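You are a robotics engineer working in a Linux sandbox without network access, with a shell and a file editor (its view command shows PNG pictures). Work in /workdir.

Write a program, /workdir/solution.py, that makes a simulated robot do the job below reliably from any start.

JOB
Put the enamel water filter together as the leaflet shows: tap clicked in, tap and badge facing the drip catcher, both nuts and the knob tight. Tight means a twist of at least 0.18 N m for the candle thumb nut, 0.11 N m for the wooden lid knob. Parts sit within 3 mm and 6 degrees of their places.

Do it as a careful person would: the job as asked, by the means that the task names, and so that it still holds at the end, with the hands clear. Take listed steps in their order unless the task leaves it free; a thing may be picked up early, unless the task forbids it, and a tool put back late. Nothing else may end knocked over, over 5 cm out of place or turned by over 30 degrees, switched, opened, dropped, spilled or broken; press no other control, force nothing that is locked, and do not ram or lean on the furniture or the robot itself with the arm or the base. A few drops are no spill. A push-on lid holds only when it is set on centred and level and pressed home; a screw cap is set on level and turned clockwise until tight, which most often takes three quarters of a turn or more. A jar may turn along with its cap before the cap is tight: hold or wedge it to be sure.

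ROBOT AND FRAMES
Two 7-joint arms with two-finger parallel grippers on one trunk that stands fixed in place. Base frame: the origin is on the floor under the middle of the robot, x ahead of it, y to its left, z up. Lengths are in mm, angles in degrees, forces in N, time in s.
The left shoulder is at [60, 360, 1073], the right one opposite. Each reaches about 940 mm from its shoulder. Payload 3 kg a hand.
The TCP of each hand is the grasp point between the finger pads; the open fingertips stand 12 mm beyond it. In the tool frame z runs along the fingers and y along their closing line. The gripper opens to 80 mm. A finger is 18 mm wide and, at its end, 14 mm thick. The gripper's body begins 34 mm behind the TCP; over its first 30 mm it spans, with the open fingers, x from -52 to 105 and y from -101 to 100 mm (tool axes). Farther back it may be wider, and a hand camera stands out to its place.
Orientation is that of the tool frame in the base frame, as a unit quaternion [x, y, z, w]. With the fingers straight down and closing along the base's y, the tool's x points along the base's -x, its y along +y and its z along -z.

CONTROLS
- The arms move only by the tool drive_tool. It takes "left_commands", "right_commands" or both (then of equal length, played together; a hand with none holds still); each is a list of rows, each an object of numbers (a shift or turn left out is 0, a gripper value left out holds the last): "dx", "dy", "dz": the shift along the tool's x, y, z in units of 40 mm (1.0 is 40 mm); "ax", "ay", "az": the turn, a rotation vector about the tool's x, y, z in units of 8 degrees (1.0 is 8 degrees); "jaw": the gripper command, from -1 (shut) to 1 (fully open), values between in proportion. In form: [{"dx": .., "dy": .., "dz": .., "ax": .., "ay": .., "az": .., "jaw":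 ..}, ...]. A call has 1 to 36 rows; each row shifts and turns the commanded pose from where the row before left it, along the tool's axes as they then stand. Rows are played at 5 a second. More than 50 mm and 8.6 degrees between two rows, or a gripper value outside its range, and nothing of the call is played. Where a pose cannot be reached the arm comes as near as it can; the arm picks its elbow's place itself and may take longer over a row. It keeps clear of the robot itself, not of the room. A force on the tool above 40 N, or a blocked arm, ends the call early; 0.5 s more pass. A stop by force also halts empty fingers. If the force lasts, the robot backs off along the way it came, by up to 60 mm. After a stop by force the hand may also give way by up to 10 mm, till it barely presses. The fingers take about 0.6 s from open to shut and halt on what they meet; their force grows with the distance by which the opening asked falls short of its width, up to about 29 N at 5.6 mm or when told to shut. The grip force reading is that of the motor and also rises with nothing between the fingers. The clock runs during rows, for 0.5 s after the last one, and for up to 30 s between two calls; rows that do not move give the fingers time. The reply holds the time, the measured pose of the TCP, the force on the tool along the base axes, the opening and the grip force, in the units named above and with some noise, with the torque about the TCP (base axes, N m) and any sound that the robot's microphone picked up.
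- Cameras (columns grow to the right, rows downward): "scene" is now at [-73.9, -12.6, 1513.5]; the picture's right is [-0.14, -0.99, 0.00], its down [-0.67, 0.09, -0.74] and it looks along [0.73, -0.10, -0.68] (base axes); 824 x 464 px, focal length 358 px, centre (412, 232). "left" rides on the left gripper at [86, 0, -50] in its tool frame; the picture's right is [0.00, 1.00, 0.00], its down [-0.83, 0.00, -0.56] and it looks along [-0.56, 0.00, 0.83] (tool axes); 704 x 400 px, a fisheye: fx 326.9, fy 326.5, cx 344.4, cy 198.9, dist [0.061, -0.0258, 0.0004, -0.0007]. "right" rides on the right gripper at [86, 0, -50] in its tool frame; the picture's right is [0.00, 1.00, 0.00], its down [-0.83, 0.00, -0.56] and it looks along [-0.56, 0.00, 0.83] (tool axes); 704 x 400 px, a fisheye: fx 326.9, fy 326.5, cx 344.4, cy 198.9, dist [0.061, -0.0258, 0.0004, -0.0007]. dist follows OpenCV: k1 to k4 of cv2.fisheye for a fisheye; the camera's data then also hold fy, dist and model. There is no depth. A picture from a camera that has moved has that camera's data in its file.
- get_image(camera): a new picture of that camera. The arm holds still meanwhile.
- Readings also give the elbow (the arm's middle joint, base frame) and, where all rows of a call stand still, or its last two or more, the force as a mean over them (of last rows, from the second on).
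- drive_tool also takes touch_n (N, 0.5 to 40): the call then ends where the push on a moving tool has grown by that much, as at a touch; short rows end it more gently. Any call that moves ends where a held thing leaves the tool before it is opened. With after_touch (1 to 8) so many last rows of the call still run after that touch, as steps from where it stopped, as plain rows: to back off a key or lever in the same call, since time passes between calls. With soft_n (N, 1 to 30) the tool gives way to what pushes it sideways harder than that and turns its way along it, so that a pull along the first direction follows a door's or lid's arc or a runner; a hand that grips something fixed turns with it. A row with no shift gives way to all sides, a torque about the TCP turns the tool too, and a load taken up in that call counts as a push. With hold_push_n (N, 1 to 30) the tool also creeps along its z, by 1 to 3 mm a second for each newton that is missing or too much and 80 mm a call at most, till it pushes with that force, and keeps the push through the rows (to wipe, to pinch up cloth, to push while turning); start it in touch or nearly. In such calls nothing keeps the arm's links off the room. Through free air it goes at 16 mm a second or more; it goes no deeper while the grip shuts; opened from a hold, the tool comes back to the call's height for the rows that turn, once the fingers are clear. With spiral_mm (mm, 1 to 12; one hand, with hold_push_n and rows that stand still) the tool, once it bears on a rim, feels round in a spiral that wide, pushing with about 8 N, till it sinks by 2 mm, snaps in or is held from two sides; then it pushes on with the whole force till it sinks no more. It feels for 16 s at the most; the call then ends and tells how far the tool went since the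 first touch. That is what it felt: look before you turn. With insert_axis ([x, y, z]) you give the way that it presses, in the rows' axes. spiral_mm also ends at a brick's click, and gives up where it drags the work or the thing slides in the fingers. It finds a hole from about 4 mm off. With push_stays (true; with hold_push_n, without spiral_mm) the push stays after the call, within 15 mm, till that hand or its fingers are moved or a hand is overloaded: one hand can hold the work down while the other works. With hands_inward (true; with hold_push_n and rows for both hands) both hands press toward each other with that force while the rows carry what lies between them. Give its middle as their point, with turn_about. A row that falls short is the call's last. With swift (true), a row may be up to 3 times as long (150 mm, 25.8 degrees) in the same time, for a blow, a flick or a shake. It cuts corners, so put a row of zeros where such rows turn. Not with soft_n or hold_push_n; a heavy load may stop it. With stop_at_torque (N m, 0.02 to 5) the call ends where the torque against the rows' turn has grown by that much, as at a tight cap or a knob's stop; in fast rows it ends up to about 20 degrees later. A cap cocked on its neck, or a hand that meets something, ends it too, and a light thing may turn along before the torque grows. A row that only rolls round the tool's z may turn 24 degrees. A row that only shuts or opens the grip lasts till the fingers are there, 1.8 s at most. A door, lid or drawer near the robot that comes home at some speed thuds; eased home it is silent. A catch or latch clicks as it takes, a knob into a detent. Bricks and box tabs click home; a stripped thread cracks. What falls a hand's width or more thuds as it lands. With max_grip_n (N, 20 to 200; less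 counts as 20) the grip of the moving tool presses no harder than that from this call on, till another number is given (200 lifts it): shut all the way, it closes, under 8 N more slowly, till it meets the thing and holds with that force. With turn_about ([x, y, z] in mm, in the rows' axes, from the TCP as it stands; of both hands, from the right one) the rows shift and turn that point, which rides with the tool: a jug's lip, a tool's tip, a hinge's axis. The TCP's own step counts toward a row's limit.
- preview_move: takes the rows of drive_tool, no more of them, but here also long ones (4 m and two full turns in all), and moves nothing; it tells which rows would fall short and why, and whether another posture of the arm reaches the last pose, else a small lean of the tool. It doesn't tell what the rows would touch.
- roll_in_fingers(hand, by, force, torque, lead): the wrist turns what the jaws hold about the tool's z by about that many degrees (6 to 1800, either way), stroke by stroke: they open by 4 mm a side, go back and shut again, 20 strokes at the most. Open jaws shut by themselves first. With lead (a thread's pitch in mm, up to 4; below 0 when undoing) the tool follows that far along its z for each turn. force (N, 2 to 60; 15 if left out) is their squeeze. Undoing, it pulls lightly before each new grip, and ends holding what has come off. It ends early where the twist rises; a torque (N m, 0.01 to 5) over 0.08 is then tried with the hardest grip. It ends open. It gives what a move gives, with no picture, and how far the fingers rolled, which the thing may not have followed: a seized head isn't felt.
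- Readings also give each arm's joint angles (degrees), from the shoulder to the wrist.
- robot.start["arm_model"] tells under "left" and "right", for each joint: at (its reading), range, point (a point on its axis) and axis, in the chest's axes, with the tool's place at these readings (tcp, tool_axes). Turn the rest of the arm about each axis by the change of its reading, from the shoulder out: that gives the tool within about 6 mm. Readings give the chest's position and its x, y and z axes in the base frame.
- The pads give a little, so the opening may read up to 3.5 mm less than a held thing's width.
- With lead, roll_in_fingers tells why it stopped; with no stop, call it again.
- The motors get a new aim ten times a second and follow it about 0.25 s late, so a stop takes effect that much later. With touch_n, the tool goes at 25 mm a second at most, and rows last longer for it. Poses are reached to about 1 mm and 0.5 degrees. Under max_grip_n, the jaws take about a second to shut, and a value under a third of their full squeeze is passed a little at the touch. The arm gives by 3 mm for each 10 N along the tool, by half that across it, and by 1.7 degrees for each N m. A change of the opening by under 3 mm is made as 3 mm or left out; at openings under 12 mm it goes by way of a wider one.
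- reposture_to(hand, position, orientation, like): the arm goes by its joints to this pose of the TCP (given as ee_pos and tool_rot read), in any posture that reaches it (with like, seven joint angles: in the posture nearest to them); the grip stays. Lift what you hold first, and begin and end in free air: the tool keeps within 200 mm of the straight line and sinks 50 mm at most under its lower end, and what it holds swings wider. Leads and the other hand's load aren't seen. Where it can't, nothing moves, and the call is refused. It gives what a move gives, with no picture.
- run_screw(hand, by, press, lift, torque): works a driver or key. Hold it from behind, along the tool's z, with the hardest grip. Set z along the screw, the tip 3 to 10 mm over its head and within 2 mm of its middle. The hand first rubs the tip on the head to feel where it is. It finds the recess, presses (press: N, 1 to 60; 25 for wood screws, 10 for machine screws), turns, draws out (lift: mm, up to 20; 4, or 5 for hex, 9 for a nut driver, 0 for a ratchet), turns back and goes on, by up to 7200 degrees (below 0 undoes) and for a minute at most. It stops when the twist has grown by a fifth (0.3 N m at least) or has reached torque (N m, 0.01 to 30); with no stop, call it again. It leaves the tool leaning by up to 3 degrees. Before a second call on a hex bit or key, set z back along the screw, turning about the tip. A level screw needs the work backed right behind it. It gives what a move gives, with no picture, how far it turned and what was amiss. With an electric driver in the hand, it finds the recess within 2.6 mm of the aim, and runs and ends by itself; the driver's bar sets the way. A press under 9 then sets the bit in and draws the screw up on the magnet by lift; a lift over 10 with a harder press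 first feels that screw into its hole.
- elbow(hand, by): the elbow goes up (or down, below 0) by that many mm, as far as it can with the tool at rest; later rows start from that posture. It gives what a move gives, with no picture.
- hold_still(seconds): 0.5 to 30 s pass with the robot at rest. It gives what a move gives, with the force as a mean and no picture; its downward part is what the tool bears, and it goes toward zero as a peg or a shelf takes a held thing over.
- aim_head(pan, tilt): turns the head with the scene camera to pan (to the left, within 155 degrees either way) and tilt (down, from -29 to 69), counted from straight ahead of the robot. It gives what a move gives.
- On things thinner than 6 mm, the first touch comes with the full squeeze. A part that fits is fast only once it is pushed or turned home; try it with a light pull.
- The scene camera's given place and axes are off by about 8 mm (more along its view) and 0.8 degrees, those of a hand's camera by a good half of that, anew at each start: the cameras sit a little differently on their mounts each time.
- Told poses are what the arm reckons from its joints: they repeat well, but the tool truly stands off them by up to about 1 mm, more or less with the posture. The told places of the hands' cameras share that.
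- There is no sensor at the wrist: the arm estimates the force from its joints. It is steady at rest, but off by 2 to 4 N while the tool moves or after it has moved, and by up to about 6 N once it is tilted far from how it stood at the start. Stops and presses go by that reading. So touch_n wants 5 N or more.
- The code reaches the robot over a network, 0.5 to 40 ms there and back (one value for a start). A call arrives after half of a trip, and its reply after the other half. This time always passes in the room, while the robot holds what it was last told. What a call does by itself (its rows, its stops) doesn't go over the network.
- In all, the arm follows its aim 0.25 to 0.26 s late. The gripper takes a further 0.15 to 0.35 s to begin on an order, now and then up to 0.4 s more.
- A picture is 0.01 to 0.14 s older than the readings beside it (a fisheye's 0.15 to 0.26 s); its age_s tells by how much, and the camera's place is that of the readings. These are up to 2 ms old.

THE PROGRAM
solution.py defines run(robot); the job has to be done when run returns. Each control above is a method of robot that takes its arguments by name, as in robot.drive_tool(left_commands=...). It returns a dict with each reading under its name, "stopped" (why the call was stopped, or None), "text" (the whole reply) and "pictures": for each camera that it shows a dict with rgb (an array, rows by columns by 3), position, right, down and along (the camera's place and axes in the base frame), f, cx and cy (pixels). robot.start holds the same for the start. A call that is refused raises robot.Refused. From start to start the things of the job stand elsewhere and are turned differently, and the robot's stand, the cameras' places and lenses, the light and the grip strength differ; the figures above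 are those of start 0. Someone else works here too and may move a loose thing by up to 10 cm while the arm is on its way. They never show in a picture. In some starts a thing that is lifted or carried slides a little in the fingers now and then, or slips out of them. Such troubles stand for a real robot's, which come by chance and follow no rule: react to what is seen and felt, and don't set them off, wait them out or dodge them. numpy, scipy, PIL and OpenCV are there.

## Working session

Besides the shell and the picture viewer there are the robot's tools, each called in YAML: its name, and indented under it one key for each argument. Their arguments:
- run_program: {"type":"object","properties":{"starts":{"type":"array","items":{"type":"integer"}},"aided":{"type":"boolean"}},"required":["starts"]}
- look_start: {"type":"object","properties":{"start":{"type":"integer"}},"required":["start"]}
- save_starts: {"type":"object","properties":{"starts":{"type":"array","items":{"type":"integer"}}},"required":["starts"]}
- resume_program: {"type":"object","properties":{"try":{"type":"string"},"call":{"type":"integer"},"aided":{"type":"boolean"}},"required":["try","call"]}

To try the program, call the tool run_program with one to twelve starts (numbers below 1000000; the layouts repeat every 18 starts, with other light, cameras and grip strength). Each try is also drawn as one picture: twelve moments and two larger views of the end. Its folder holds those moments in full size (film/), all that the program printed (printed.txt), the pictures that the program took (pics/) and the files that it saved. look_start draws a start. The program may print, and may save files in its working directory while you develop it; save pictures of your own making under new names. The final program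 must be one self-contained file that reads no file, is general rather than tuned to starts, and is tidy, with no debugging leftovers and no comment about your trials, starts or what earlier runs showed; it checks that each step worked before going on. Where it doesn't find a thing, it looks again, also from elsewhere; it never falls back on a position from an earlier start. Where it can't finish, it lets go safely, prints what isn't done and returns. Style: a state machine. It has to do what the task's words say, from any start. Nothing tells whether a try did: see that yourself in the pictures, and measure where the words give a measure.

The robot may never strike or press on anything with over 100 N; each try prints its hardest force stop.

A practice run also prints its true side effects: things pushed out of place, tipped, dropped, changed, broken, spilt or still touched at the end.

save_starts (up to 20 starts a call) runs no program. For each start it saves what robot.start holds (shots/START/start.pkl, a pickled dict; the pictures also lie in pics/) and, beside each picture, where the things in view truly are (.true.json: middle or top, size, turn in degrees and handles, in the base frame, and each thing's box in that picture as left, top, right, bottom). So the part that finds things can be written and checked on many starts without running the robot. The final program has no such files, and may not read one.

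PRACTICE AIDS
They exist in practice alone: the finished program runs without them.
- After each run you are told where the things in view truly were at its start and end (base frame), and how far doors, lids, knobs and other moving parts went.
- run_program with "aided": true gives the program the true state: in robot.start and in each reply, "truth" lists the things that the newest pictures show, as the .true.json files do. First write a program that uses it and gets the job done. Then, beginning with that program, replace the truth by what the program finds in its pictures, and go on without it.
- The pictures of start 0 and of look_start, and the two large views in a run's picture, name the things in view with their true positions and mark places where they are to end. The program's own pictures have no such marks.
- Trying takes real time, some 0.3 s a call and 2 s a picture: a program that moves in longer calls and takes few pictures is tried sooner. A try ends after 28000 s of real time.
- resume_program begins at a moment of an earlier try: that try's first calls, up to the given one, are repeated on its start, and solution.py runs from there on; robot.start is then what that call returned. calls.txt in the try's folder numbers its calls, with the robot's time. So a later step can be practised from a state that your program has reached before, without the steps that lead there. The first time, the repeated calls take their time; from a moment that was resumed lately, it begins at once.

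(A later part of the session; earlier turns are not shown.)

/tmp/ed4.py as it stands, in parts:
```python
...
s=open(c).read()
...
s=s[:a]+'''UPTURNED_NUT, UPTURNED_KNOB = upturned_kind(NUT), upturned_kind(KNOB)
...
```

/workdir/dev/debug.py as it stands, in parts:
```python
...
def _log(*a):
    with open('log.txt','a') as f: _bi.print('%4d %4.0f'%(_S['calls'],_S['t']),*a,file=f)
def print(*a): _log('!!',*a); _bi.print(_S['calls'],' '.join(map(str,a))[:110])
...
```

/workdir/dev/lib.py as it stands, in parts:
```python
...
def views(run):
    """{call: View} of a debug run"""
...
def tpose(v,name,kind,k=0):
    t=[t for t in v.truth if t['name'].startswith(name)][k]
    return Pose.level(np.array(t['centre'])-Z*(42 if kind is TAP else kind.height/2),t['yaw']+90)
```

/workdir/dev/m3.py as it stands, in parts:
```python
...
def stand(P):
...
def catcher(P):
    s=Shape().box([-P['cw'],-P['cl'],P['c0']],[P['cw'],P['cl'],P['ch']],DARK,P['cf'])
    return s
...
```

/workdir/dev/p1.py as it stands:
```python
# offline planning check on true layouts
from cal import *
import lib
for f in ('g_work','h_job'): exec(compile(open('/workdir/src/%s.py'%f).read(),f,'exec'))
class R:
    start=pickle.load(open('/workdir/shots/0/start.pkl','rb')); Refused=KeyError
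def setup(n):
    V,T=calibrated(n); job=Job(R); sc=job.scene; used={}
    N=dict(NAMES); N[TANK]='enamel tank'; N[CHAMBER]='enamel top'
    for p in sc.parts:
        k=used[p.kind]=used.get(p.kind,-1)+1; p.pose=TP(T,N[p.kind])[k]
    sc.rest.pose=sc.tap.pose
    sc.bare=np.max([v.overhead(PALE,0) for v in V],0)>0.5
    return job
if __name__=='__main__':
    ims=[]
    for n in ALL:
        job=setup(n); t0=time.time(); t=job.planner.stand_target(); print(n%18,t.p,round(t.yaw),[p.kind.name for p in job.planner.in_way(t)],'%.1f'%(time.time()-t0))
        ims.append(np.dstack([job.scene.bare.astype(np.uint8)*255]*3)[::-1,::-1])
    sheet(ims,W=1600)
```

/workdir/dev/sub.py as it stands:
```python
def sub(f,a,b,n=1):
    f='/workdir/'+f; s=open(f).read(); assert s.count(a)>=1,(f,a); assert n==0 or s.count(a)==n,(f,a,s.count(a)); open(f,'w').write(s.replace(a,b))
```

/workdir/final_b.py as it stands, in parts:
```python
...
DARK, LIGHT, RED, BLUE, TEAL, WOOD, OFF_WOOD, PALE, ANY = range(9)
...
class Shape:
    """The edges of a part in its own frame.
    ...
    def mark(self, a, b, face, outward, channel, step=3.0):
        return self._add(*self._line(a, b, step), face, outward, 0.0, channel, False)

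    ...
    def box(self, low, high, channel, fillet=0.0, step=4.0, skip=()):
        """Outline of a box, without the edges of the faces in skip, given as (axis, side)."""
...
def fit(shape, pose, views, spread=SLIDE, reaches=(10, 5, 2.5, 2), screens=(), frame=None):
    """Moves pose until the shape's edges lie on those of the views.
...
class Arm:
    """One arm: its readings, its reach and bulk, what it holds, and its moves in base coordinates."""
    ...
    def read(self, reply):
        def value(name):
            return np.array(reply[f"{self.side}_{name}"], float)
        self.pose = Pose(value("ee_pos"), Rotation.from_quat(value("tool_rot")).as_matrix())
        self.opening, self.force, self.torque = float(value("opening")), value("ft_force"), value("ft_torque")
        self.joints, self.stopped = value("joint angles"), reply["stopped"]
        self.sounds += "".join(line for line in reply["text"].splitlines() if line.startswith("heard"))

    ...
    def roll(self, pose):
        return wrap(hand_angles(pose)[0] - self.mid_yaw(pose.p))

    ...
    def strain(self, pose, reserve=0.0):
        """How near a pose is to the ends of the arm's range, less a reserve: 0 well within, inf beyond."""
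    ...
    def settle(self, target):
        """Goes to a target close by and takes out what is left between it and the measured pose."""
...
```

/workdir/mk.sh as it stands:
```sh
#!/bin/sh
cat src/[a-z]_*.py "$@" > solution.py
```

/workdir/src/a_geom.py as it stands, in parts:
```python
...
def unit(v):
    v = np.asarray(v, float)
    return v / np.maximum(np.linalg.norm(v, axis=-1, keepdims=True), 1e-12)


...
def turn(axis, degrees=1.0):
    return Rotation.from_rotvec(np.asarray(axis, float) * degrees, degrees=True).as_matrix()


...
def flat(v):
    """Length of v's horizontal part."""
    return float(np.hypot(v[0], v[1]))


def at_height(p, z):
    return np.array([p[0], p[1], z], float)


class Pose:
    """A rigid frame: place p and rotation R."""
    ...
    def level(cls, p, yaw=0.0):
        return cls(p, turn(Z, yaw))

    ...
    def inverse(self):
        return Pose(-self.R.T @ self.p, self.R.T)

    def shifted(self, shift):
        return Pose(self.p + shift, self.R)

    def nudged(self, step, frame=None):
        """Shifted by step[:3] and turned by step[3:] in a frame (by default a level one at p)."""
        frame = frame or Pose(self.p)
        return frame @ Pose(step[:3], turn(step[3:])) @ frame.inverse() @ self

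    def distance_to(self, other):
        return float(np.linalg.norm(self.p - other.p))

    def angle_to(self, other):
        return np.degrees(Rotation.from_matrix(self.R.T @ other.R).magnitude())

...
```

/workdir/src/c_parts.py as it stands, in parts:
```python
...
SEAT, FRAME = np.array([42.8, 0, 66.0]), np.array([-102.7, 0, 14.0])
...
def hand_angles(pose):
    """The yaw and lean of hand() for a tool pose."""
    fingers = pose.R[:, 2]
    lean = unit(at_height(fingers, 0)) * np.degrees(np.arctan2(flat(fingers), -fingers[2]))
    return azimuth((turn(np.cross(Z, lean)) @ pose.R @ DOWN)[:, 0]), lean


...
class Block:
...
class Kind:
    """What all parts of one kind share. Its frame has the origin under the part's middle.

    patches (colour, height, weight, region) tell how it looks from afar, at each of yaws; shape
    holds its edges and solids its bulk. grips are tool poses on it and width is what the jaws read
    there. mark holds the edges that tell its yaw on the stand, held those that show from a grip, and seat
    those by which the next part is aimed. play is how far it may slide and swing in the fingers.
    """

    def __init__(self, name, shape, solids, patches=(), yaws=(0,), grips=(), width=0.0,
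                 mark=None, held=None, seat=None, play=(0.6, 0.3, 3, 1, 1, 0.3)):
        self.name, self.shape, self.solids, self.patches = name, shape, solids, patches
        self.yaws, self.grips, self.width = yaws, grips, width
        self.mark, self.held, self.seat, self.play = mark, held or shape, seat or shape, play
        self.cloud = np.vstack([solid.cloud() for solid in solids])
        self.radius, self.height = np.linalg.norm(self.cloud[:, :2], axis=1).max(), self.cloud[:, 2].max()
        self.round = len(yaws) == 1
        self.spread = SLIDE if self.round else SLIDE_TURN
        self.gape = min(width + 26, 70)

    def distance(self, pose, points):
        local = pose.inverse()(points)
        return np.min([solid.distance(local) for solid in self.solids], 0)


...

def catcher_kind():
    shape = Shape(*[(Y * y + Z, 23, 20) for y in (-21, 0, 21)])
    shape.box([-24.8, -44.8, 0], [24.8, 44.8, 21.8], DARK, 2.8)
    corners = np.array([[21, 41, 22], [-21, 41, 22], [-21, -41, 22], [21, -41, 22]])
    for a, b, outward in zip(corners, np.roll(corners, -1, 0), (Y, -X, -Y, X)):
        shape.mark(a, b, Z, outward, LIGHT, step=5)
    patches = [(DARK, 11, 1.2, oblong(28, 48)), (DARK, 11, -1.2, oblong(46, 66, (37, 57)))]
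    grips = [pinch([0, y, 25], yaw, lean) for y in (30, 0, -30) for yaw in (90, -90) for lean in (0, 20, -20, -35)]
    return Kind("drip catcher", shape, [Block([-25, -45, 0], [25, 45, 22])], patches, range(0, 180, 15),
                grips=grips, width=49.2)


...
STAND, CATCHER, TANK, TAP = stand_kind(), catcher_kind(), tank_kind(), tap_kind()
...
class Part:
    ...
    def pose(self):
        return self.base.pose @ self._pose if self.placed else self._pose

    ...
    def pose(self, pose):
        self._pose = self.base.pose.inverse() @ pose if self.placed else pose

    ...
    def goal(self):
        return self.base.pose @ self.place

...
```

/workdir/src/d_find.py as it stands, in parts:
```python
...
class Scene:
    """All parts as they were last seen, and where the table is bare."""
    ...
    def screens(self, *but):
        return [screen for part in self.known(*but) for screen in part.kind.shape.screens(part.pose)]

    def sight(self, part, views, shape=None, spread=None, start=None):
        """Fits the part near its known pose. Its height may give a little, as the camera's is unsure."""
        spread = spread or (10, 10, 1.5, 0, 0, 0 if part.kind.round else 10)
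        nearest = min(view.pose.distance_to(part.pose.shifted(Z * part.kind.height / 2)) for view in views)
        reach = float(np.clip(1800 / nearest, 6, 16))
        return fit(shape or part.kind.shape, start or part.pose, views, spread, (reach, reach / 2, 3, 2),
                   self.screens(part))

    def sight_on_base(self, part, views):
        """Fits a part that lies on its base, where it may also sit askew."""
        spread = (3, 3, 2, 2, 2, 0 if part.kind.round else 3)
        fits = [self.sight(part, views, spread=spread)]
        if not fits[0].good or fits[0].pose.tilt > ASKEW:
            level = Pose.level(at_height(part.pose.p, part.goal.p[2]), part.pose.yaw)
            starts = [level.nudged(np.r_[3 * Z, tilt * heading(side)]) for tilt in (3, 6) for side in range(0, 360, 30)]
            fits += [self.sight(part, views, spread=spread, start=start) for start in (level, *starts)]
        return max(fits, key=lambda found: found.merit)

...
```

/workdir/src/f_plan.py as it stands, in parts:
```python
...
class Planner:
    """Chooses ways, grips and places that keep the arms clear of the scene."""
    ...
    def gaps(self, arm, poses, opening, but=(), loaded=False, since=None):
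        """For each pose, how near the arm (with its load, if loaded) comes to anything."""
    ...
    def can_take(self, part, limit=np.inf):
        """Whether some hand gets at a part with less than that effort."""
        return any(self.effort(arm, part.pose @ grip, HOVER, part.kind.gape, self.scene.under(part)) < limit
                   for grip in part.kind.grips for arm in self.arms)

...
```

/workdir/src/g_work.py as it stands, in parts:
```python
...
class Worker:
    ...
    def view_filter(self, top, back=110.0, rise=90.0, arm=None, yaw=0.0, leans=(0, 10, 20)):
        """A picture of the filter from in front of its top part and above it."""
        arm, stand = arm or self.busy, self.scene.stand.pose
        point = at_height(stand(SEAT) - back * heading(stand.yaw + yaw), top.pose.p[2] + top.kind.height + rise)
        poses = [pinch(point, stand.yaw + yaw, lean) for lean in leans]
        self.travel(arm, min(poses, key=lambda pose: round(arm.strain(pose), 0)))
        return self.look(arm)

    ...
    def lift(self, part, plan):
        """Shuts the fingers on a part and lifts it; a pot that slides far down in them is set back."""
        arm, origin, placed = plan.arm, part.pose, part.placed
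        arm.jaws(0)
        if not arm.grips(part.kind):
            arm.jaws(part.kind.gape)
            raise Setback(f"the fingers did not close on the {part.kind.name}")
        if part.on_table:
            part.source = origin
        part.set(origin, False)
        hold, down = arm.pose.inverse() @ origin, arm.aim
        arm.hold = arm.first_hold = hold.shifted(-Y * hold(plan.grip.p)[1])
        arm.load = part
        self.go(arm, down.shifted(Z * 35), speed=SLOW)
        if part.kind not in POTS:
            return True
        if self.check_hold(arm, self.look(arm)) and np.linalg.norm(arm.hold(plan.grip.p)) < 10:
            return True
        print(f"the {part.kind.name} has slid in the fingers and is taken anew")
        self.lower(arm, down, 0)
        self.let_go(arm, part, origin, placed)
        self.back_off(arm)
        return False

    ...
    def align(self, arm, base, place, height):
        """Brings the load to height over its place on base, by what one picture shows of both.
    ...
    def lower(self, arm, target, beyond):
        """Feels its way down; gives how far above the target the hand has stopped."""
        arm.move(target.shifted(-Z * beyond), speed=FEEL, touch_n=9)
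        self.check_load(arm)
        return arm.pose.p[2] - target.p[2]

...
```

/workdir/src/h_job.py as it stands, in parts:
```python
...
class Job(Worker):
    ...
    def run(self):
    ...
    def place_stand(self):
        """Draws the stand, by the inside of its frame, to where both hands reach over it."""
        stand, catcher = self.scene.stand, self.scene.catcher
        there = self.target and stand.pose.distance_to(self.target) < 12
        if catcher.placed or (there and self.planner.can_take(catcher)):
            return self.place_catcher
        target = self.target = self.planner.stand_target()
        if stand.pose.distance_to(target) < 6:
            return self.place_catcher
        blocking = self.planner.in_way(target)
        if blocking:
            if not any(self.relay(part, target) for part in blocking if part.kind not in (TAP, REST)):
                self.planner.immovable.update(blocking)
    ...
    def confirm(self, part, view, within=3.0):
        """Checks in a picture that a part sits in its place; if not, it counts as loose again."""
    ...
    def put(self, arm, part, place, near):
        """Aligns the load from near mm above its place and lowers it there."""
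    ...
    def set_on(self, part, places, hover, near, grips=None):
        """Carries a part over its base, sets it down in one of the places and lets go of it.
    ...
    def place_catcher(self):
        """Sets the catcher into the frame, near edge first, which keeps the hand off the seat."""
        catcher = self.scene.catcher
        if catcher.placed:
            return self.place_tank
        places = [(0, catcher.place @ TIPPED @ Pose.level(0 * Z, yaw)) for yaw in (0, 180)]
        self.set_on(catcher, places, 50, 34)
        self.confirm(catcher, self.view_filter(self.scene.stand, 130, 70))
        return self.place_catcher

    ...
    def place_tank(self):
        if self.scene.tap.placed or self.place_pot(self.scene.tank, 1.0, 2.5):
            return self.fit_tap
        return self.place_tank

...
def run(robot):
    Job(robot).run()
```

View /workdir/pics/o.png

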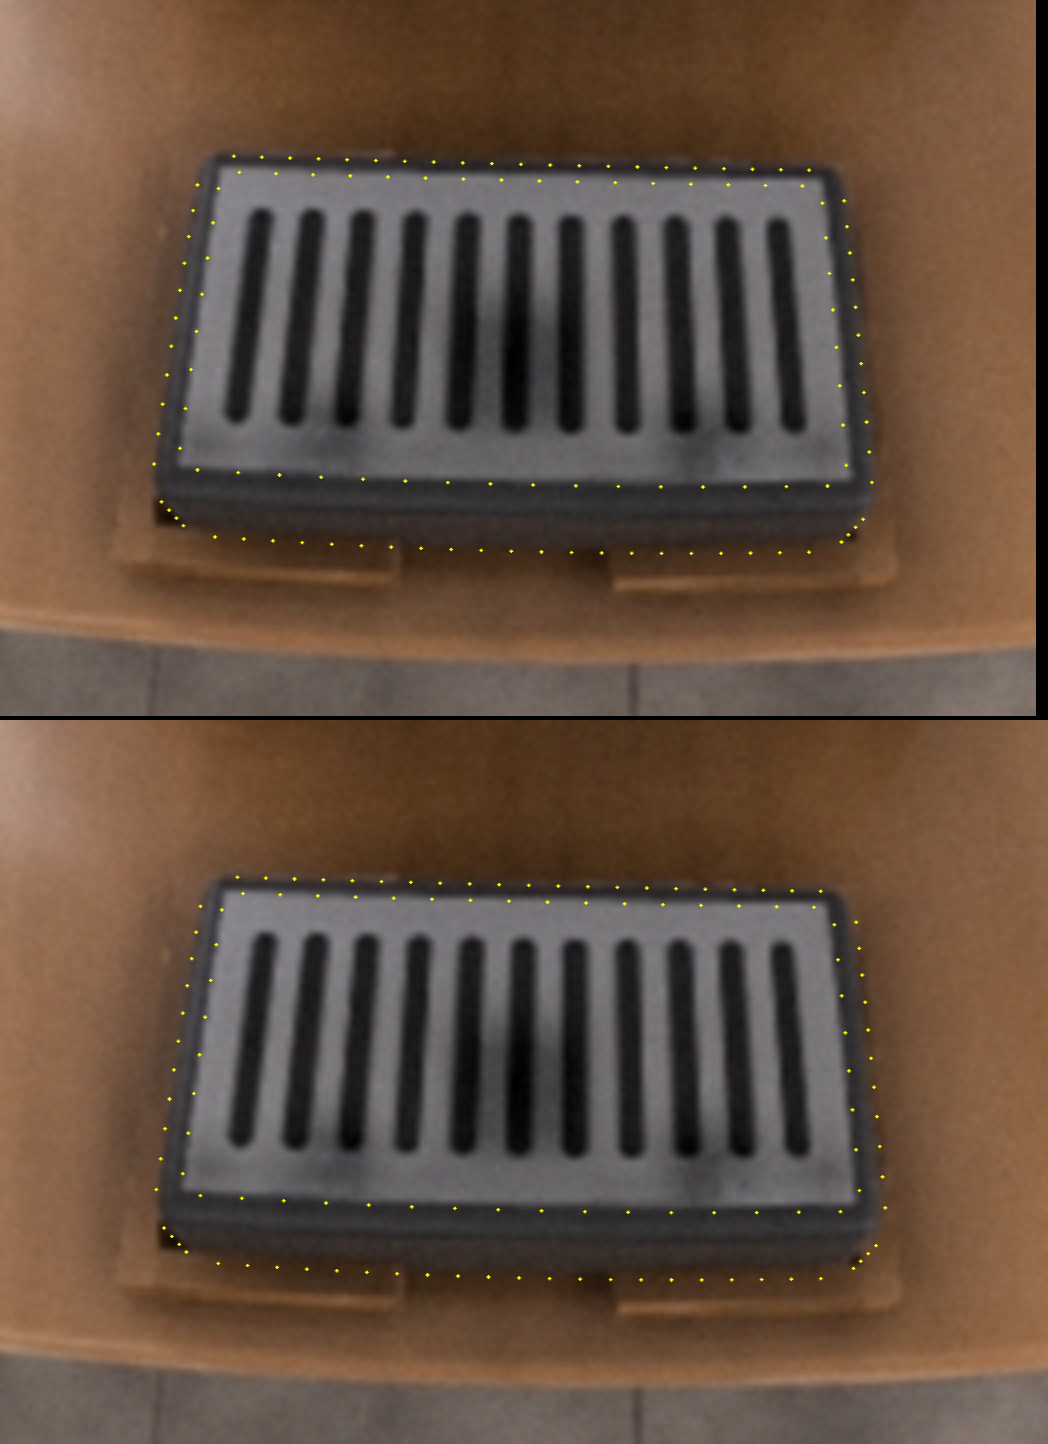

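```bash
cd /workdir/dev && cat > tc3.py <<'EOF'
from lib import *
def shp(ch):
    shape = Shape(*[(Y * y + Z, 23, 20) for y in (-21, 0, 21)])
    shape.box([-24.8, -44.8, 0], [24.8, 44.8, 21.8], ch, 2.8)
    corners = np.array([[21, 41, 22], [-21, 41, 22], [-21, -41, 22], [21, -41, 22]])
    for a, b, outward in zip(corners, np.roll(corners, -1, 0), (Y, -X, -Y, X)): shape.mark(a, b, Z, outward, LIGHT, step=5)
    return shape
S={'dark':shp(DARK),'any':shp(ANY),'off':shp(OFF_WOOD)}; R={k:[] for k in S}; rng=np.random.default_rng(0)
for d in sorted(glob.glob('/workdir/runs/0[567]*')):
    if not os.path.exists(d+'/log.txt'): continue
    C=[int(l.split()[0]) for l in open(d+'/log.txt') if 'confirm drip' in l]
    if not C: continue
    try: V=views(os.path.basename(d))
    except AssertionError: continue
    v=V[C[0]]
    if not any(t['name'].startswith('drip') for t in v.truth): continue
    p=tpose(v,'drip',CATCHER); s=tpose(v,'oak',STAND); p=Pose(at_height(p.p,744),p.R); scr=STAND.shape.screens(Pose(at_height(s.p,730),s.R))
    for k,sh in S.items():
        f=fit(sh,s@Pose.level(FRAME-Z*(s.p[2]-730),0),[v],(3,3,2,2,2,3),(10,5,3,2),scr); e=f.pose.p-p.p
        R[k].append((f.support,f.pose.tilt,flat(e),e[2],e[0]))
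for k,r in R.items():
    a=np.array(r); print(k,len(a),'sup',np.percentile(a[:,0],[0,10,50]),'tilt',np.percentile(a[:,1],[50,90,100]),'err',np.percentile(a[:,2],[50,90,100]),'z',np.percentile(a[:,3],[0,50,100]),'x',np.median(a[:,4]).round(2))
EOF
python3 tc3.py
```

```text
dark 64 sup [0.58 0.71 0.77] tilt [0.76 1.21 2.3 ] err [0.58 1.28 2.9 ] z [-1.23  0.07  3.93] x 0.25
any 64 sup [0.45 0.61 0.69] tilt [1.15 4.47 5.01] err [1.17 2.15 3.03] z [-8.09 -0.43  0.63] x 0.26
off 64 sup [0.84 0.89 0.93] tilt [0.39 0.63 0.97] err [0.53 0.94 1.4 ] z [-0.49  0.64  1.53] x 0.11
```

```bash
cd /workdir && cat > /tmp/ed5.py <<'EOF'
import sys; sys.path.insert(0,'/workdir/dev')
from sub import sub
c='src/c_parts.py'
sub(c,'''    there. mark holds the edges that tell its yaw on the stand, held those that show from a grip, and seat
    those by which the next part is aimed. play is how far it may slide and swing in the fingers.
''','''    there. held holds the edges that show from a grip, fitted those that show in its place, mark those that tell
    its yaw there, and seat those by which the next part is aimed. play is how far it may shift in the fingers.
''')
sub(c,'''mark=None, held=None, seat=None, play''','''held=None, fitted=None, mark=None, seat=None, play''')
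sub(c,'''        self.yaws, self.grips, self.width = yaws, grips, width
        self.mark, self.held, self.seat, self.play = mark, held or shape, seat or shape, play
''','''        self.yaws, self.grips, self.width, self.play = yaws, grips, width, play
        self.held, self.fitted, self.mark, self.seat = held or shape, fitted or shape, mark, seat or shape
''')
s=open(c).read()
a=s.index('def catcher_kind():'); b=s.index('    patches = [(DARK, 11, 1.2')
s=s[:a]+'''def catcher_kind():
    def outline(channel):
        shape = Shape(*[(Y * y + Z, 23, 20) for y in (-21, 0, 21)])
        corners = np.array([[21, 41, 22], [-21, 41, 22], [-21, -41, 22], [21, -41, 22]])
        for a, b, outward in zip(corners, np.roll(corners, -1, 0), (Y, -X, -Y, X)):
            shape.mark(a, b, Z, outward, LIGHT, step=5)
        return shape.box([-24.8, -44.8, 0], [24.8, 44.8, 21.8], channel, 2.8)

'''+s[b:]
open(c,'w').write(s)
sub(c,'''Kind("drip catcher", shape, [Block([-25, -45, 0], [25, 45, 22])], patches, range(0, 180, 15),
                grips=grips, width=49.2)''','''Kind("drip catcher", outline(DARK), [Block([-25, -45, 0], [25, 45, 22])], patches, range(0, 180, 15),
                grips=grips, width=49.2, fitted=outline(OFF_WOOD))''')
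d='src/d_find.py'
sub(d,'''        spread = (3, 3, 2, 2, 2, 0 if part.kind.round else 3)
        fits = [self.sight(part, views, spread=spread)]''','''        shape, spread = part.kind.fitted, (3, 3, 2, 2, 2, 0 if part.kind.round else 3)
        fits = [self.sight(part, views, shape, spread)]''')
sub(d,'''self.sight(part, views, spread=spread, start=start) for''','''self.sight(part, views, shape, spread, start) for''')
h='src/h_job.py'
sub(h,'''        if catcher.placed or (there and self.planner.can_take(catcher)):''','''        if not catcher.on_table or (there and self.planner.can_take(catcher)):''')
sub(h,'''        """Sets the catcher into the frame, near edge first, which keeps the hand off the seat."""
''','''        """Sets the catcher into the frame, near edge first, which keeps the hand off the seat.

        For the same reason, one that lies askew on the stand is taken by its very top.
        """
''')
sub(h,'''        self.set_on(catcher, places, 50, 34)
        self.confirm(catcher, self.view_filter(self.scene.stand, 130, 70))
''','''        self.set_on(catcher, places, 50, 34, [grip.shifted(Z * 4 * (not catcher.on_table)) for grip in CATCHER.grips])
        self.confirm(catcher, self.view_filter(self.scene.stand, 130, 70), 4.5)
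''')
EOF
python3 /tmp/ed5.py; ./mk.sh; python3 dev/unused.py; cat > dev/x17.py <<'EOF'
def experiment(job):
    sc=job.scene; put=job.put; k=int(abs(job.arms[0].pose.p[1])*10)%3; n=[0]
    offs=[Pose([0,12,6]),Pose([-9,0,7]),Pose.level([0,-25,7],25),Pose([8,0,7])]
    def bad(arm,part,place,near):
        if n[0]<4:
            o=offs[n[0]]; _log('BAD',n[0]); n[0]+=1
            t=job.align(arm,part.base,place,near); t=part.base.pose@Pose(place.p)@o@Pose(-place.p)@part.base.pose.inverse()@t
            arm.settle(t.shifted(Z*near)); job.lower(arm,t,4)
        else: put(arm,part,place,near)
    job.put=bad
    job.place_tank=lambda:None; job.place_tank.__name__='x'
    job.run()
EOF
./mk.sh dev/debug.py dev/x17.py
```

```text
[] 2178
```

run_program:
  starts: [4007,4009]
  aided: true

```text
start 4007: the program ran to its end; ended at 504 s after 276 calls; force stops 0; side effects: none; picture: runs/080_start4007/film.png
truly, at the start (base frame, mm): oak filter stand middle [816.0, -42.0, 767.0], turned -96.0 degrees; drip catcher middle [648.0, 145.0, 741.0], turned -170.0 degrees; enamel tank middle [844.0, 239.0, 790.0], turned -81.0 degrees; enamel top chamber middle [849.0, -312.0, 790.0], turned -128.0 degrees; candle seal middle [590.0, 3.0, 735.0], turned 174.0 degrees; filter candle middle [669.0, -394.0, 766.0], turned 65.0 degrees; candle seal middle [625.0, -135.0, 735.0], turned 73.0 degrees; filter candle middle [729.0, -510.0, 766.0], turned 52.0 degrees; enamel lid middle [810.0, 511.0, 755.0], turned -9.0 degrees; push-in tap middle [603.0, 341.0, 772.0], turned -112.0 degrees; candle thumb nut middle [694.0, -284.0, 737.0], turned 0.0 degrees; candle thumb nut middle [592.0, -208.0, 737.0], turned -1.0 degrees; wooden lid knob middle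 [606.0, -293.0, 741.0], turned -63.0 degrees; tap rest middle [595.0, 344.0, 742.0], turned -112.0 degrees
truly, at the end (base frame, mm): oak filter stand middle [665.0, -32.0, 767.0], turned -91.0 degrees; drip catcher middle [562.0, -19.0, 759.0], turned 90.0 degrees; enamel tank middle [844.0, 239.0, 790.0], turned -81.0 degrees; enamel top chamber middle [849.0, -312.0, 790.0], turned -128.0 degrees; candle seal middle [650.0, 246.0, 735.0], turned 114.0 degrees; filter candle middle [669.0, -394.0, 766.0], turned 65.0 degrees; candle seal middle [632.0, 461.0, 735.0], turned 97.0 degrees; filter candle middle [729.0, -510.0, 766.0], turned 52.0 degrees; enamel lid middle [810.0, 511.0, 755.0], turned -9.0 degrees; push-in tap middle [603.0, 341.0, 772.0], turned -112.0 degrees; candle thumb nut middle [694.0, -284.0, 737.0], turned 0.0 degrees; candle thumb nut middle [592.0, -208.0, 737.0], turned -1.0 degrees; wooden lid knob middle [606.0, -293.0, 741.0], turned -63.0 degrees; tap rest middle [595.0, 344.0, 742.0], turned -112.0 degrees; bean packet middle [728.0, 740.0, 750.0], turned -6.0 degrees
truly, parts that move: yellow mailer right inner wall turns from 90 (shut) to 0 (open) degrees: 0 at the start, 0 to 0 on the way, 0 at the end
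124 place_catcher: no hand can take the drip catcher to its place
154 place_catcher: no hand can take the drip catcher to its place
185 place_catcher: no hand can take the drip catcher to its place
215 place_catcher: no hand can take the drip catcher to its place
245 place_catcher: no hand can take the drip catcher to its place
275 place_catcher: no hand can take the drip catcher to its place
276 Not done: tank, top chamber, lid, filter candle, filter candle, lid knob, thumb nut, thumb nut, candle seal, c

start 4009: the program ran to its end; ended at 601 s after 347 calls; force stops 0; side effects: none; picture: runs/080_start4009/film.png
truly, at the start (base frame, mm): oak filter stand middle [763.0, -54.0, 767.0], turned -90.0 degrees; drip catcher middle [597.0, 178.0, 741.0], turned 100.0 degrees; enamel tank middle [798.0, 165.0, 790.0], turned -90.0 degrees; enamel top chamber middle [809.0, -301.0, 790.0], turned -89.0 degrees; candle seal middle [624.0, 90.0, 735.0], turned -140.0 degrees; filter candle middle [612.0, -533.0, 766.0], turned 85.0 degrees; candle seal middle [567.0, -208.0, 735.0], turned 114.0 degrees; filter candle middle [738.0, -440.0, 766.0], turned 164.0 degrees; enamel lid middle [820.0, 420.0, 755.0], turned 66.0 degrees; push-in tap middle [609.0, 280.0, 772.0], turned -73.0 degrees; candle thumb nut middle [575.0, -86.0, 737.0], turned 136.0 degrees; candle thumb nut middle [777.0, -520.0, 737.0], turned 43.0 degrees; wooden lid knob middle [670.0, -386.0, 741.0], turned -99.0 degrees; tap rest middle [601.0, 277.0, 742.0], turned -73.0 degrees
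truly, at the end (base frame, mm): oak filter stand middle [664.0, -68.0, 767.0], turned -90.0 degrees; drip catcher middle [552.0, -69.0, 759.0], turned 89.0 degrees; enamel tank middle [798.0, 165.0, 790.0], turned -90.0 degrees; enamel top chamber middle [809.0, -301.0, 790.0], turned -89.0 degrees; candle seal middle [624.0, 90.0, 735.0], turned -140.0 degrees; filter candle middle [612.0, -533.0, 766.0], turned 85.0 degrees; candle seal middle [595.0, -348.0, 735.0], turned 40.0 degrees; filter candle middle [738.0, -440.0, 766.0], turned 164.0 degrees; enamel lid middle [820.0, 420.0, 755.0], turned 66.0 degrees; push-in tap middle [609.0, 280.0, 772.0], turned -73.0 degrees; candle thumb nut middle [632.0, -275.0, 737.0], turned 107.0 degrees; candle thumb nut middle [777.0, -520.0, 737.0], turned 43.0 degrees; wooden lid knob middle [670.0, -386.0, 741.0], turned -99.0 degrees; tap rest middle [601.0, 277.0, 742.0], turned -73.0 degrees; bean packet middle [728.0, 690.0, 750.0], turned -6.0 degrees
truly, parts that move: yellow mailer right inner wall turns from 90 (shut) to 0 (open) degrees: 0 at the start, 0 to 0 on the way, 0 at the end
91 place_catcher: the stand is not where it was seen last
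166 place_catcher: the drip catcher is no longer in the fingers
254 place_catcher: no hand can take the drip catcher to its place
286 place_catcher: no hand can take the drip catcher to its place
316 place_catcher: no hand can take the drip catcher to its place
346 place_catcher: no hand can take the drip catcher to its place
347 Not done: tank, top chamber, lid, filter candle, filter candle, lid knob, thumb nut, thumb nut, candle seal, c
```

```bash
cd /workdir && for s in 4007 4009; do echo "--- $s"; sed -n '/== place_catcher/,$p' runs/080_start$s/log.txt | grep "BAD\|plan drip\|!!\|STOP\|heard\|lowered\|search drip\|stock m\|see drip\|confirm" | cut -c1-150 | head -44; done
```

```text
--- 4007
  94  192   plan drip catcher 16.7 right [619. 140. 755.] yaw -170 lean 20 -> [559.  -1. 772.] yaw 88 lean 21
  99  201     see drip catcher 97/112 [648.4 145.2 730.3]  err [0.4 0.2 0.3] yaw -179.9
 103  209     see drip catcher 104/112 [648.  145.1 730. ]  err [-0.   0.1  0. ] yaw -179.9
 110  224 BAD 0
 118  234    lowered to 1.0 above [559.5  12.9 778.6] F [ 0.2 -0.9  1.2] open 49.6
 124  244     see drip catcher 83/120 [560.5 -27.4 750. ] tilt 3.5 err [-1.2 -9.   2. ] yaw 179.0 tilt 5
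 124  244    confirm drip catcher False
 124  244   plan drip catcher NONE
 124  244   plan drip catcher NONE
 124  244   plan drip catcher NONE
 124  244 !! place_catcher: no hand can take the drip catcher to its place
 154  287     see drip catcher 444/474 [561.8 -18.9 748.1] tilt 3.9 err [ 0.1 -0.6  0.1] yaw 179.6 tilt 5
 154  287   stock missing []
 154  287   plan drip catcher NONE
 154  287   plan drip catcher NONE
 154  287   plan drip catcher NONE
 154  287 !! place_catcher: no hand can take the drip catcher to its place
 185  338     see drip catcher 438/473 [562.  -18.7 748.3] tilt 3.9 err [ 0.2 -0.5  0.3] yaw 179.5 tilt 5
 185  338   stock missing []
 185  338   plan drip catcher NONE
 185  338   plan drip catcher NONE
 185  338   plan drip catcher NONE
 185  338 !! place_catcher: no hand can take the drip catcher to its place
 215  389     see drip catcher 435/471 [562.  -18.9 748.1] tilt 3.8 err [ 0.  -0.6  0.1] yaw 179.4 tilt 5
 215  389   stock missing []
 215  389   plan drip catcher NONE
 215  389   plan drip catcher NONE
 215  389   plan drip catcher NONE
 215  389 !! place_catcher: no hand can take the drip catcher to its place
 245  439     see drip catcher 446/473 [561.7 -18.9 748.3] tilt 3.9 err [-0.1 -0.6  0.3] yaw 179.6 tilt 5
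 245  439   stock missing []
 245  439   plan drip catcher NONE
 245  439   plan drip catcher NONE
 245  439   plan drip catcher NONE
 245  439 !! place_catcher: no hand can take the drip catcher to its place
 275  490     see drip catcher 444/469 [562.  -18.7 748. ] tilt 4.0 err [ 0.1 -0.5 -0.1] yaw 179.6 tilt 5
 275  490   stock missing []
 275  490   plan drip catcher NONE
 275  490   plan drip catcher NONE
 275  490   plan drip catcher NONE
 275  490 !! place_catcher: no hand can take the drip catcher to its place
 276  504 !! Not done: tank, top chamber, lid, filter candle, filter candle, lid knob, thumb nut, thumb nut, candle seal, candle seal, drip catcher, t
--- 4009
  74  142   plan drip catcher 16.4 left [603. 149. 755.] yaw -80 lean 20 -> [558. -99. 772.] yaw -88 lean 21
  78  148     see drip catcher 112/112 [597.6 178.3 730.6]  err [0.6 0.3 0.6] yaw -180.0
  82  156     see drip catcher 107/112 [597.3 178.2 730.5]  err [0.3 0.2 0.5] yaw -179.9
  89  166 BAD 0
  91  167 !! place_catcher: the stand is not where it was seen last
  99  187    lowered to 0.1 above [663.6 497.9 755.7] F [ 0.5  0.3 -0.6] open 49.2
 103  192     see drip catcher 112/112 [631.8 498.2 730.4]  err [-0.2  0.2  0.4] yaw -179.6
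 132  229   stock missing []
 151  273   plan drip catcher 13.2 left [662. 498. 755.] yaw 0 lean 20 -> [558. -99. 772.] yaw -88 lean 21
 156  281     see drip catcher 112/112 [631.8 497.8 730.6]  err [-0.2 -0.2  0.6] yaw -179.7
 160  289     see drip catcher 112/112 [631.7 498.1 730.4]  err [-0.3  0.1  0.4] yaw -179.6
 166  296     STOP stopped in row 5 (left hand): the held thing left the tool; the commanded pose is now the measured one
 166  296 !! place_catcher: the drip catcher is no longer in the fingers
 196  335   stock missing []
 196  335   plan drip catcher 13.2 left [662. 497. 755.] yaw 1 lean 20 -> [557. -99. 772.] yaw -89 lean 21
 202  352     see drip catcher 110/112 [631.8 497.8 730.1]  err [-0.2 -0.2  0.1] yaw 179.6
 206  360     see drip catcher 110/112 [631.7 497.5 730.4]  err [-0.3 -0.5  0.4] yaw 179.6
 214  376 BAD 1
 225  389    lowered to -0.6 above [549.4 -98.7 779.1] F [-0.1 -1.4  0.7] open 49.2
 230  396     see drip catcher 115/116 [550.3 -69.  748.8] tilt 9.6 err [0.1 0.  0.6] yaw -179.8 tilt 10
 230  396    confirm drip catcher False
 230  396   plan drip catcher NONE
 230  396   plan drip catcher NONE
 230  396   plan drip catcher NONE
 250  438    lowered to 0.3 above [ 595.1 -348.6  742.7] F [-1.  -0.2  0.4] open 27.6
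 254  443   plan drip catcher NONE
 254  443   plan drip catcher NONE
 254  443   plan drip catcher NONE
 254  443 !! place_catcher: no hand can take the drip catcher to its place
 286  484     see drip catcher 455/507 [550.9 -69.3 748.4] tilt 8.9 err [ 0.6 -0.3  0.3] yaw 180.0 tilt 10
 286  484   stock missing []
 286  484   plan drip catcher NONE
 286  484   plan drip catcher NONE
 286  484   plan drip catcher NONE
 286  484 !! place_catcher: no hand can take the drip catcher to its place
 316  534     see drip catcher 473/520 [550.7 -69.3 748.1] tilt 9.3 err [ 0.5 -0.3 -0.1] yaw -179.9 tilt 10
 316  534   stock missing []
 316  534   plan drip catcher NONE
 316  534   plan drip catcher NONE
 316  534   plan drip catcher NONE
 316  534 !! place_catcher: no hand can take the drip catcher to its place
 346  584     see drip catcher 454/497 [551.1 -69.6 748.4] tilt 7.8 err [ 0.6 -0.6  0.3] yaw 180.0 tilt 10
 346  584   stock missing []
 346  584   plan drip catcher NONE
```

```bash
cd /workdir && awk '$1>=86 && $1<=92' runs/080_start4009/log.txt | cut -c1-150; cd dev; sed -n 1,25p dry.py | cut -c1-170; cat > tc4.py <<'EOF'
from lib import *
from types import SimpleNamespace as NS
st={'stopped':None,'text':''}
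for s in ('left','right'): st.update({s+'_ee_pos':[500,0,1000],s+'_tool_rot':[0,1,0,0],s+'_opening':80,s+'_ft_force':[0]*3,s+'_ft_torque':[0]*3,s+'_joint angles':[0]*7})
arms=[Arm(NS(start=st),s) for s in ('left','right')]
sc=Scene(); sc.stand.pose=Pose([664,-40,730]); P=Planner(sc,arms); c=sc.catcher
for name,pose in (('in',c.goal),('side',c.goal@Pose([0,12,4],turn(X,4.5))),('front',c.goal@Pose([-9,0,4],turn(Y,9))),('back',c.goal@Pose([9,0,4],turn(Y,-9))),('tipped',c.goal@Pose([-25,0,0],turn(Y,-8))@Pose([25,0,0]))):
    c.pose=pose
    for dz in (0,4):
        r=[]
        for g in CATCHER.grips:
            for a in arms:
                p=pose@g.shifted(Z*dz); s=max(a.strain(p,4),a.strain(p.shifted(Z*78),4))
                if s<np.inf: r.append((round(float(P.gaps(a,[p.shifted(Z*78*k) for k in (0,.3,.65,1)],70,(c,)).min()),1),round(s,1),a.side,round(hand_angles(p)[0]),round(np.linalg.norm(hand_angles(p)[1])),round(g.p[1])))
        print(name,dz,sorted(r,reverse=True)[:4])
EOF
python3 tc4.py
```

```text
  88  163    route 602,148,790 557,-98,805
  89  166 BAD 0
  91  167     search stand False   [664.1 -68.1 730. ] tilt 0.0 err [-90.9   9.9   0. ] yaw -0.5
  91  167     hold drip catcher True 100/100 [0.6 0.1 0.4] [-0.1  0.2  0.4] err [ 0.1 -0.1  0.5] yaw 180.0 tilt 8
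  91  167     see stand 2/58 [666.4 -69.3 731.4]  err [-88.6   8.7   1.4] yaw 2.0
  91  167 !! place_catcher: the stand is not where it was seen last
  91  167 == recover
  92  168    route 557,-99,804 557,-99,844 662,497,844 662,497,790
# offline dry run of the planning with ideal motion and sight; optional random mover
from p1 import *
import random,time,traceback
class FakeFit:
    good=True; support=1; hits=expected=50; merit=25
    def __init__(s,p): s.pose=p
class FakeView:
    share=lambda *a:0
_P=sys.modules['p1'].Planner; _old=_P.route
def _route(s,arm,t):
    r=_old(s,arm,t)
    if not r: sys.modules['p1'].print('NOROUTE',arm.side,arm.aim.p.round(),np.round(hand_angles(arm.aim)[0]),hand_angles(arm.aim)[1].round(),'->',t.p.round(),np.round(han
    return r
_P.route=_route
def dry(n,seed,verbose=False):
    job=setup(n); sc=job.scene; rng=np.random.default_rng(seed*100+n); log=[]
    victims=set() if seed==0 else set(rng.choice([p for p in sc.parts if p.kind is not TAP],3,replace=False))
    for arm in job.arms:
        def move(*t,arm=arm,**k): arm.aim=arm.pose=t[-1]; arm.stopped=None; return True
        def jaws(o,arm=arm): arm.opening=66 if o==80 and arm.way_out else max(o,4)
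        arm.move=move; arm.jaws=jaws; arm.grips=lambda k:True; arm.rest=arm.unwind=lambda:None; arm.look=lambda:FakeView
        arm.press=lambda *a,**k:True; arm.aim=arm.pose=arm.home
    job.busy=job.arms[0]
    sc.notice=lambda *a:None; sc.follow=sc.find_yaw=sc.follow_turn=lambda *a:True; sc.sight=lambda p,*a,**k:FakeFit(p.pose)
    sc.take_stock=lambda v:[]; job.survey=lambda s:[]
in 0 [(-8.7, 0.0, 'right', 90, 20, 30), (-8.7, 0.0, 'right', 90, 20, -30), (-8.7, 0.0, 'left', -90, 20, 30), (-8.7, 0.0, 'left', -90, 20, -30)]
in 4 [(-8.7, 0.0, 'right', 90, 20, 30), (-8.7, 0.0, 'right', 90, 20, -30), (-8.7, 0.0, 'left', -90, 20, 30), (-8.7, 0.0, 'left', -90, 20, -30)]
side 0 [(-5.4, 0.0, 'right', 90, 16, 30), (-5.4, 0.0, 'left', -90, 16, 30), (-7.8, 0.0, 'right', 90, 30, 30), (-8.3, 0.0, 'right', 90, 4, 30)]
side 4 [(-3.8, 0.0, 'right', 90, 30, 30), (-5.5, 0.0, 'right', 90, 16, 30), (-5.5, 0.0, 'left', -90, 16, 30), (-8.5, 0.0, 'right', 90, 4, 30)]
front 0 [(-8.8, 0.0, 'right', 90, 9, 30), (-8.8, 0.0, 'right', 90, 9, -30), (-8.8, 0.0, 'left', -90, 9, 30), (-8.8, 0.0, 'left', -90, 9, -30)]
front 4 [(-9.4, 0.0, 'right', 90, 9, 30), (-9.4, 0.0, 'right', 90, 9, -30), (-9.4, 0.0, 'left', -90, 9, 30), (-9.4, 0.0, 'left', -90, 9, -30)]
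back 0 [(-8.5, 0.0, 'right', 87, 36, 30), (-8.5, 0.0, 'left', -87, 36, -30), (-10.0, 1.8, 'right', 92, 22, -30), (-10.0, 1.3, 'left', -92, 22, 30)]
back 4 [(-7.9, 0.0, 'right', 87, 36, 30), (-7.9, 0.0, 'left', -87, 36, -30), (-9.4, 1.8, 'right', 92, 22, -30), (-9.4, 1.3, 'left', -92, 22, 30)]
tipped 0 [(-1.8, 0.0, 'right', 87, 36, 30), (-1.8, 0.0, 'left', -87, 36, -30), (-2.2, 1.7, 'right', 91, 21, -30), (-2.2, 1.2, 'left', -91, 21, 30)]
tipped 4 [(-0.3, 0.0, 'right', 87, 36, 30), (-0.3, 0.0, 'left', -87, 36, -30), (-1.7, 1.7, 'right', 91, 21, -30), (-1.7, 1.2, 'left', -91, 21, 30)]
```

```bash
cd /workdir/dev && cat >> tc4.py <<'EOF'
print()
for name,pose in (('in',c.goal),('side',c.goal@Pose([0,12,4],turn(X,4.5))),('front',c.goal@Pose([-9,0,4],turn(Y,9))),('back',c.goal@Pose([9,0,4],turn(Y,-9))),('skew',c.goal@Pose.level([0,-25,6],25))):
    c.pose=pose; out=[]
    for sl,gape in ((12,70),(16,70),(20,70),(12,60),(16,60),(20,60)):
        r=[]
        for g in CATCHER.grips:
            for a in arms:
                p=pose@Pose(g.p,turn(Y,-sl)@g.R); s=max(a.strain(p,4),a.strain(p.shifted(Z*78),4))
                if s<np.inf: r.append(round(float(P.gaps(a,[p.shifted(Z*78*k) for k in (0,.3,.65,1)],gape,(c,)).min()),1))
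        out.append((sl,gape,max(r)))
    print(name,out)
EOF
python3 tc4.py | tail -5
```

```text
in [(12, 70, -2.6), (16, 70, -0.7), (20, 70, -1.1), (12, 60, 0.7), (16, 60, 2.5), (20, 60, 0.6)]
side [(12, 70, 0.7), (16, 70, 2.6), (20, 70, 4.8), (12, 60, 5.1), (16, 60, 6.8), (20, 60, 6.5)]
front [(12, 70, -3.0), (16, 70, -1.4), (20, 70, 1.7), (12, 60, -0.4), (16, 60, 3.3), (20, 60, 5.1)]
back [(12, 70, -2.3), (16, 70, -0.6), (20, 70, -3.0), (12, 60, 1.6), (16, 60, 1.5), (20, 60, -0.6)]
skew [(12, 70, 12.3), (16, 70, 9.4), (20, 70, 6.5), (12, 60, 11.8), (16, 60, 9.2), (20, 60, 6.8)]
```

```bash
cd /workdir && cat > /tmp/ed6.py <<'EOF'
import sys; sys.path.insert(0,'/workdir/dev')
from sub import sub
c='src/c_parts.py'
sub(c,'''patches=(), yaws=(0,), grips=(), width=0.0,
''','''patches=(), yaws=(0,), grips=(), width=0.0, gape=None,
''')
sub(c,'''        self.gape = min(width + 26, 70)
''','''        self.gape = gape or min(width + 26, 70)
''')
sub(c,'''grips=grips, width=49.2, fitted''','''grips=grips, width=49.2, gape=60, fitted''')
sub(c,'''    holds its edges and solids its bulk. grips are tool poses on it and width is what the jaws read
    there. held holds the edges that show from a grip, fitted those that show in its place, mark those that tell
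    its yaw there, and seat those by which the next part is aimed. play is how far it may shift in the fingers.
''','''    holds its edges and solids its bulk. grips are tool poses on it, to which the jaws come at gape and
    where they read width. held holds the edges that show from a grip, fitted those that show in its
    place, mark those that tell its yaw there, and seat those by which the next part is aimed. play is
    how far it may slide and swing in the fingers.
''')
h='src/h_job.py'
sub(h,'''one that lies askew on the stand is taken by its very top.''','''one that lies askew on the stand is taken with the hand slanted.''')
sub(h,'''        self.set_on(catcher, places, 50, 34, [grip.shifted(Z * 4 * (not catcher.on_table)) for grip in CATCHER.grips])
''','''        slanted = [Pose(grip.p, turn(Y, slant) @ grip.R) for grip in CATCHER.grips for slant in (12, -12, 17, -17)]
        self.set_on(catcher, places, 50, 34, None if catcher.on_table else slanted)
''')
g='src/g_work.py'
sub(g,'''        """Shuts the fingers on a part and lifts it; a pot that slides far down in them is set back."""
''','''        """Shuts the fingers on a part, which squares it to them, and lifts it; a pot that slides far is set back."""
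''')
sub(g,'''        arm.hold = arm.first_hold = hold.shifted(-Y * hold(plan.grip.p)[1])
''','''        hold = hold.nudged(np.r_[0 * Z, X * np.degrees(np.arcsin(hold.R[1, 2])) * np.sign(hold.R[2, 2])], Pose(0 * Z))
        arm.hold = arm.first_hold = hold.shifted(-Y * hold(plan.grip.p)[1])
''')
EOF
python3 /tmp/ed6.py; cd dev; python3 - <<'EOF'
from lib import *
for g in (CATCHER.grips[1],CATCHER.grips[7]):
  for s in (12,-17):
    G=Pose(g.p,turn(Y,s)@g.R); hold=G.inverse()
    hold = hold.nudged(np.r_[0 * Z, X * np.degrees(np.arcsin(hold.R[1, 2])) * np.sign(hold.R[2, 2])], Pose(0 * Z))
    print(hold.angle_to(g.inverse()),hold.distance_to(g.inverse()), G.inverse().angle_to(g.inverse()))
EOF
```

```text
4.160171838013059 2.4641113432224606 12.0
5.8830513157279025 3.4898588644166977 17.0
7.204942721005907 4.544046397857742 12.000000000000002
10.189892757018303 6.427746218074792 17.0
```

```bash
cd /workdir && cat > /tmp/ed7.py <<'EOF'
import sys; sys.path.insert(0,'/workdir/dev')
from sub import sub
g='src/g_work.py'
sub(g,'''        hold = hold.nudged(np.r_[0 * Z, X * np.degrees(np.arcsin(hold.R[1, 2])) * np.sign(hold.R[2, 2])], Pose(0 * Z))
''','''        up = hold.R[:, 2]
        hold = Pose(0 * Z, turn(unit(np.cross(Y, up)), np.degrees(np.arcsin(up @ Y)))) @ hold
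''')
EOF
python3 /tmp/ed7.py; cd dev; python3 - <<'EOF'
from lib import *
for g in (CATCHER.grips[1],CATCHER.grips[7]):
  for s in (12,-17):
    G=Pose(g.p,turn(Y,s)@g.R); hold=G.inverse(); up=hold.R[:,2]
    hold = Pose(0 * Z, turn(unit(np.cross(Y, up)), np.degrees(np.arcsin(up @ Y)))) @ hold
    print(round(hold.angle_to(g.inverse()),2),round(hold.distance_to(g.inverse()),2))
EOF
cd ..; ./mk.sh; python3 dev/unused.py; ./mk.sh dev/debug.py dev/x17.py
```

```text
0.0 0.0
0.0 0.0
0.0 0.0
0.0 0.0
[] 2182
```

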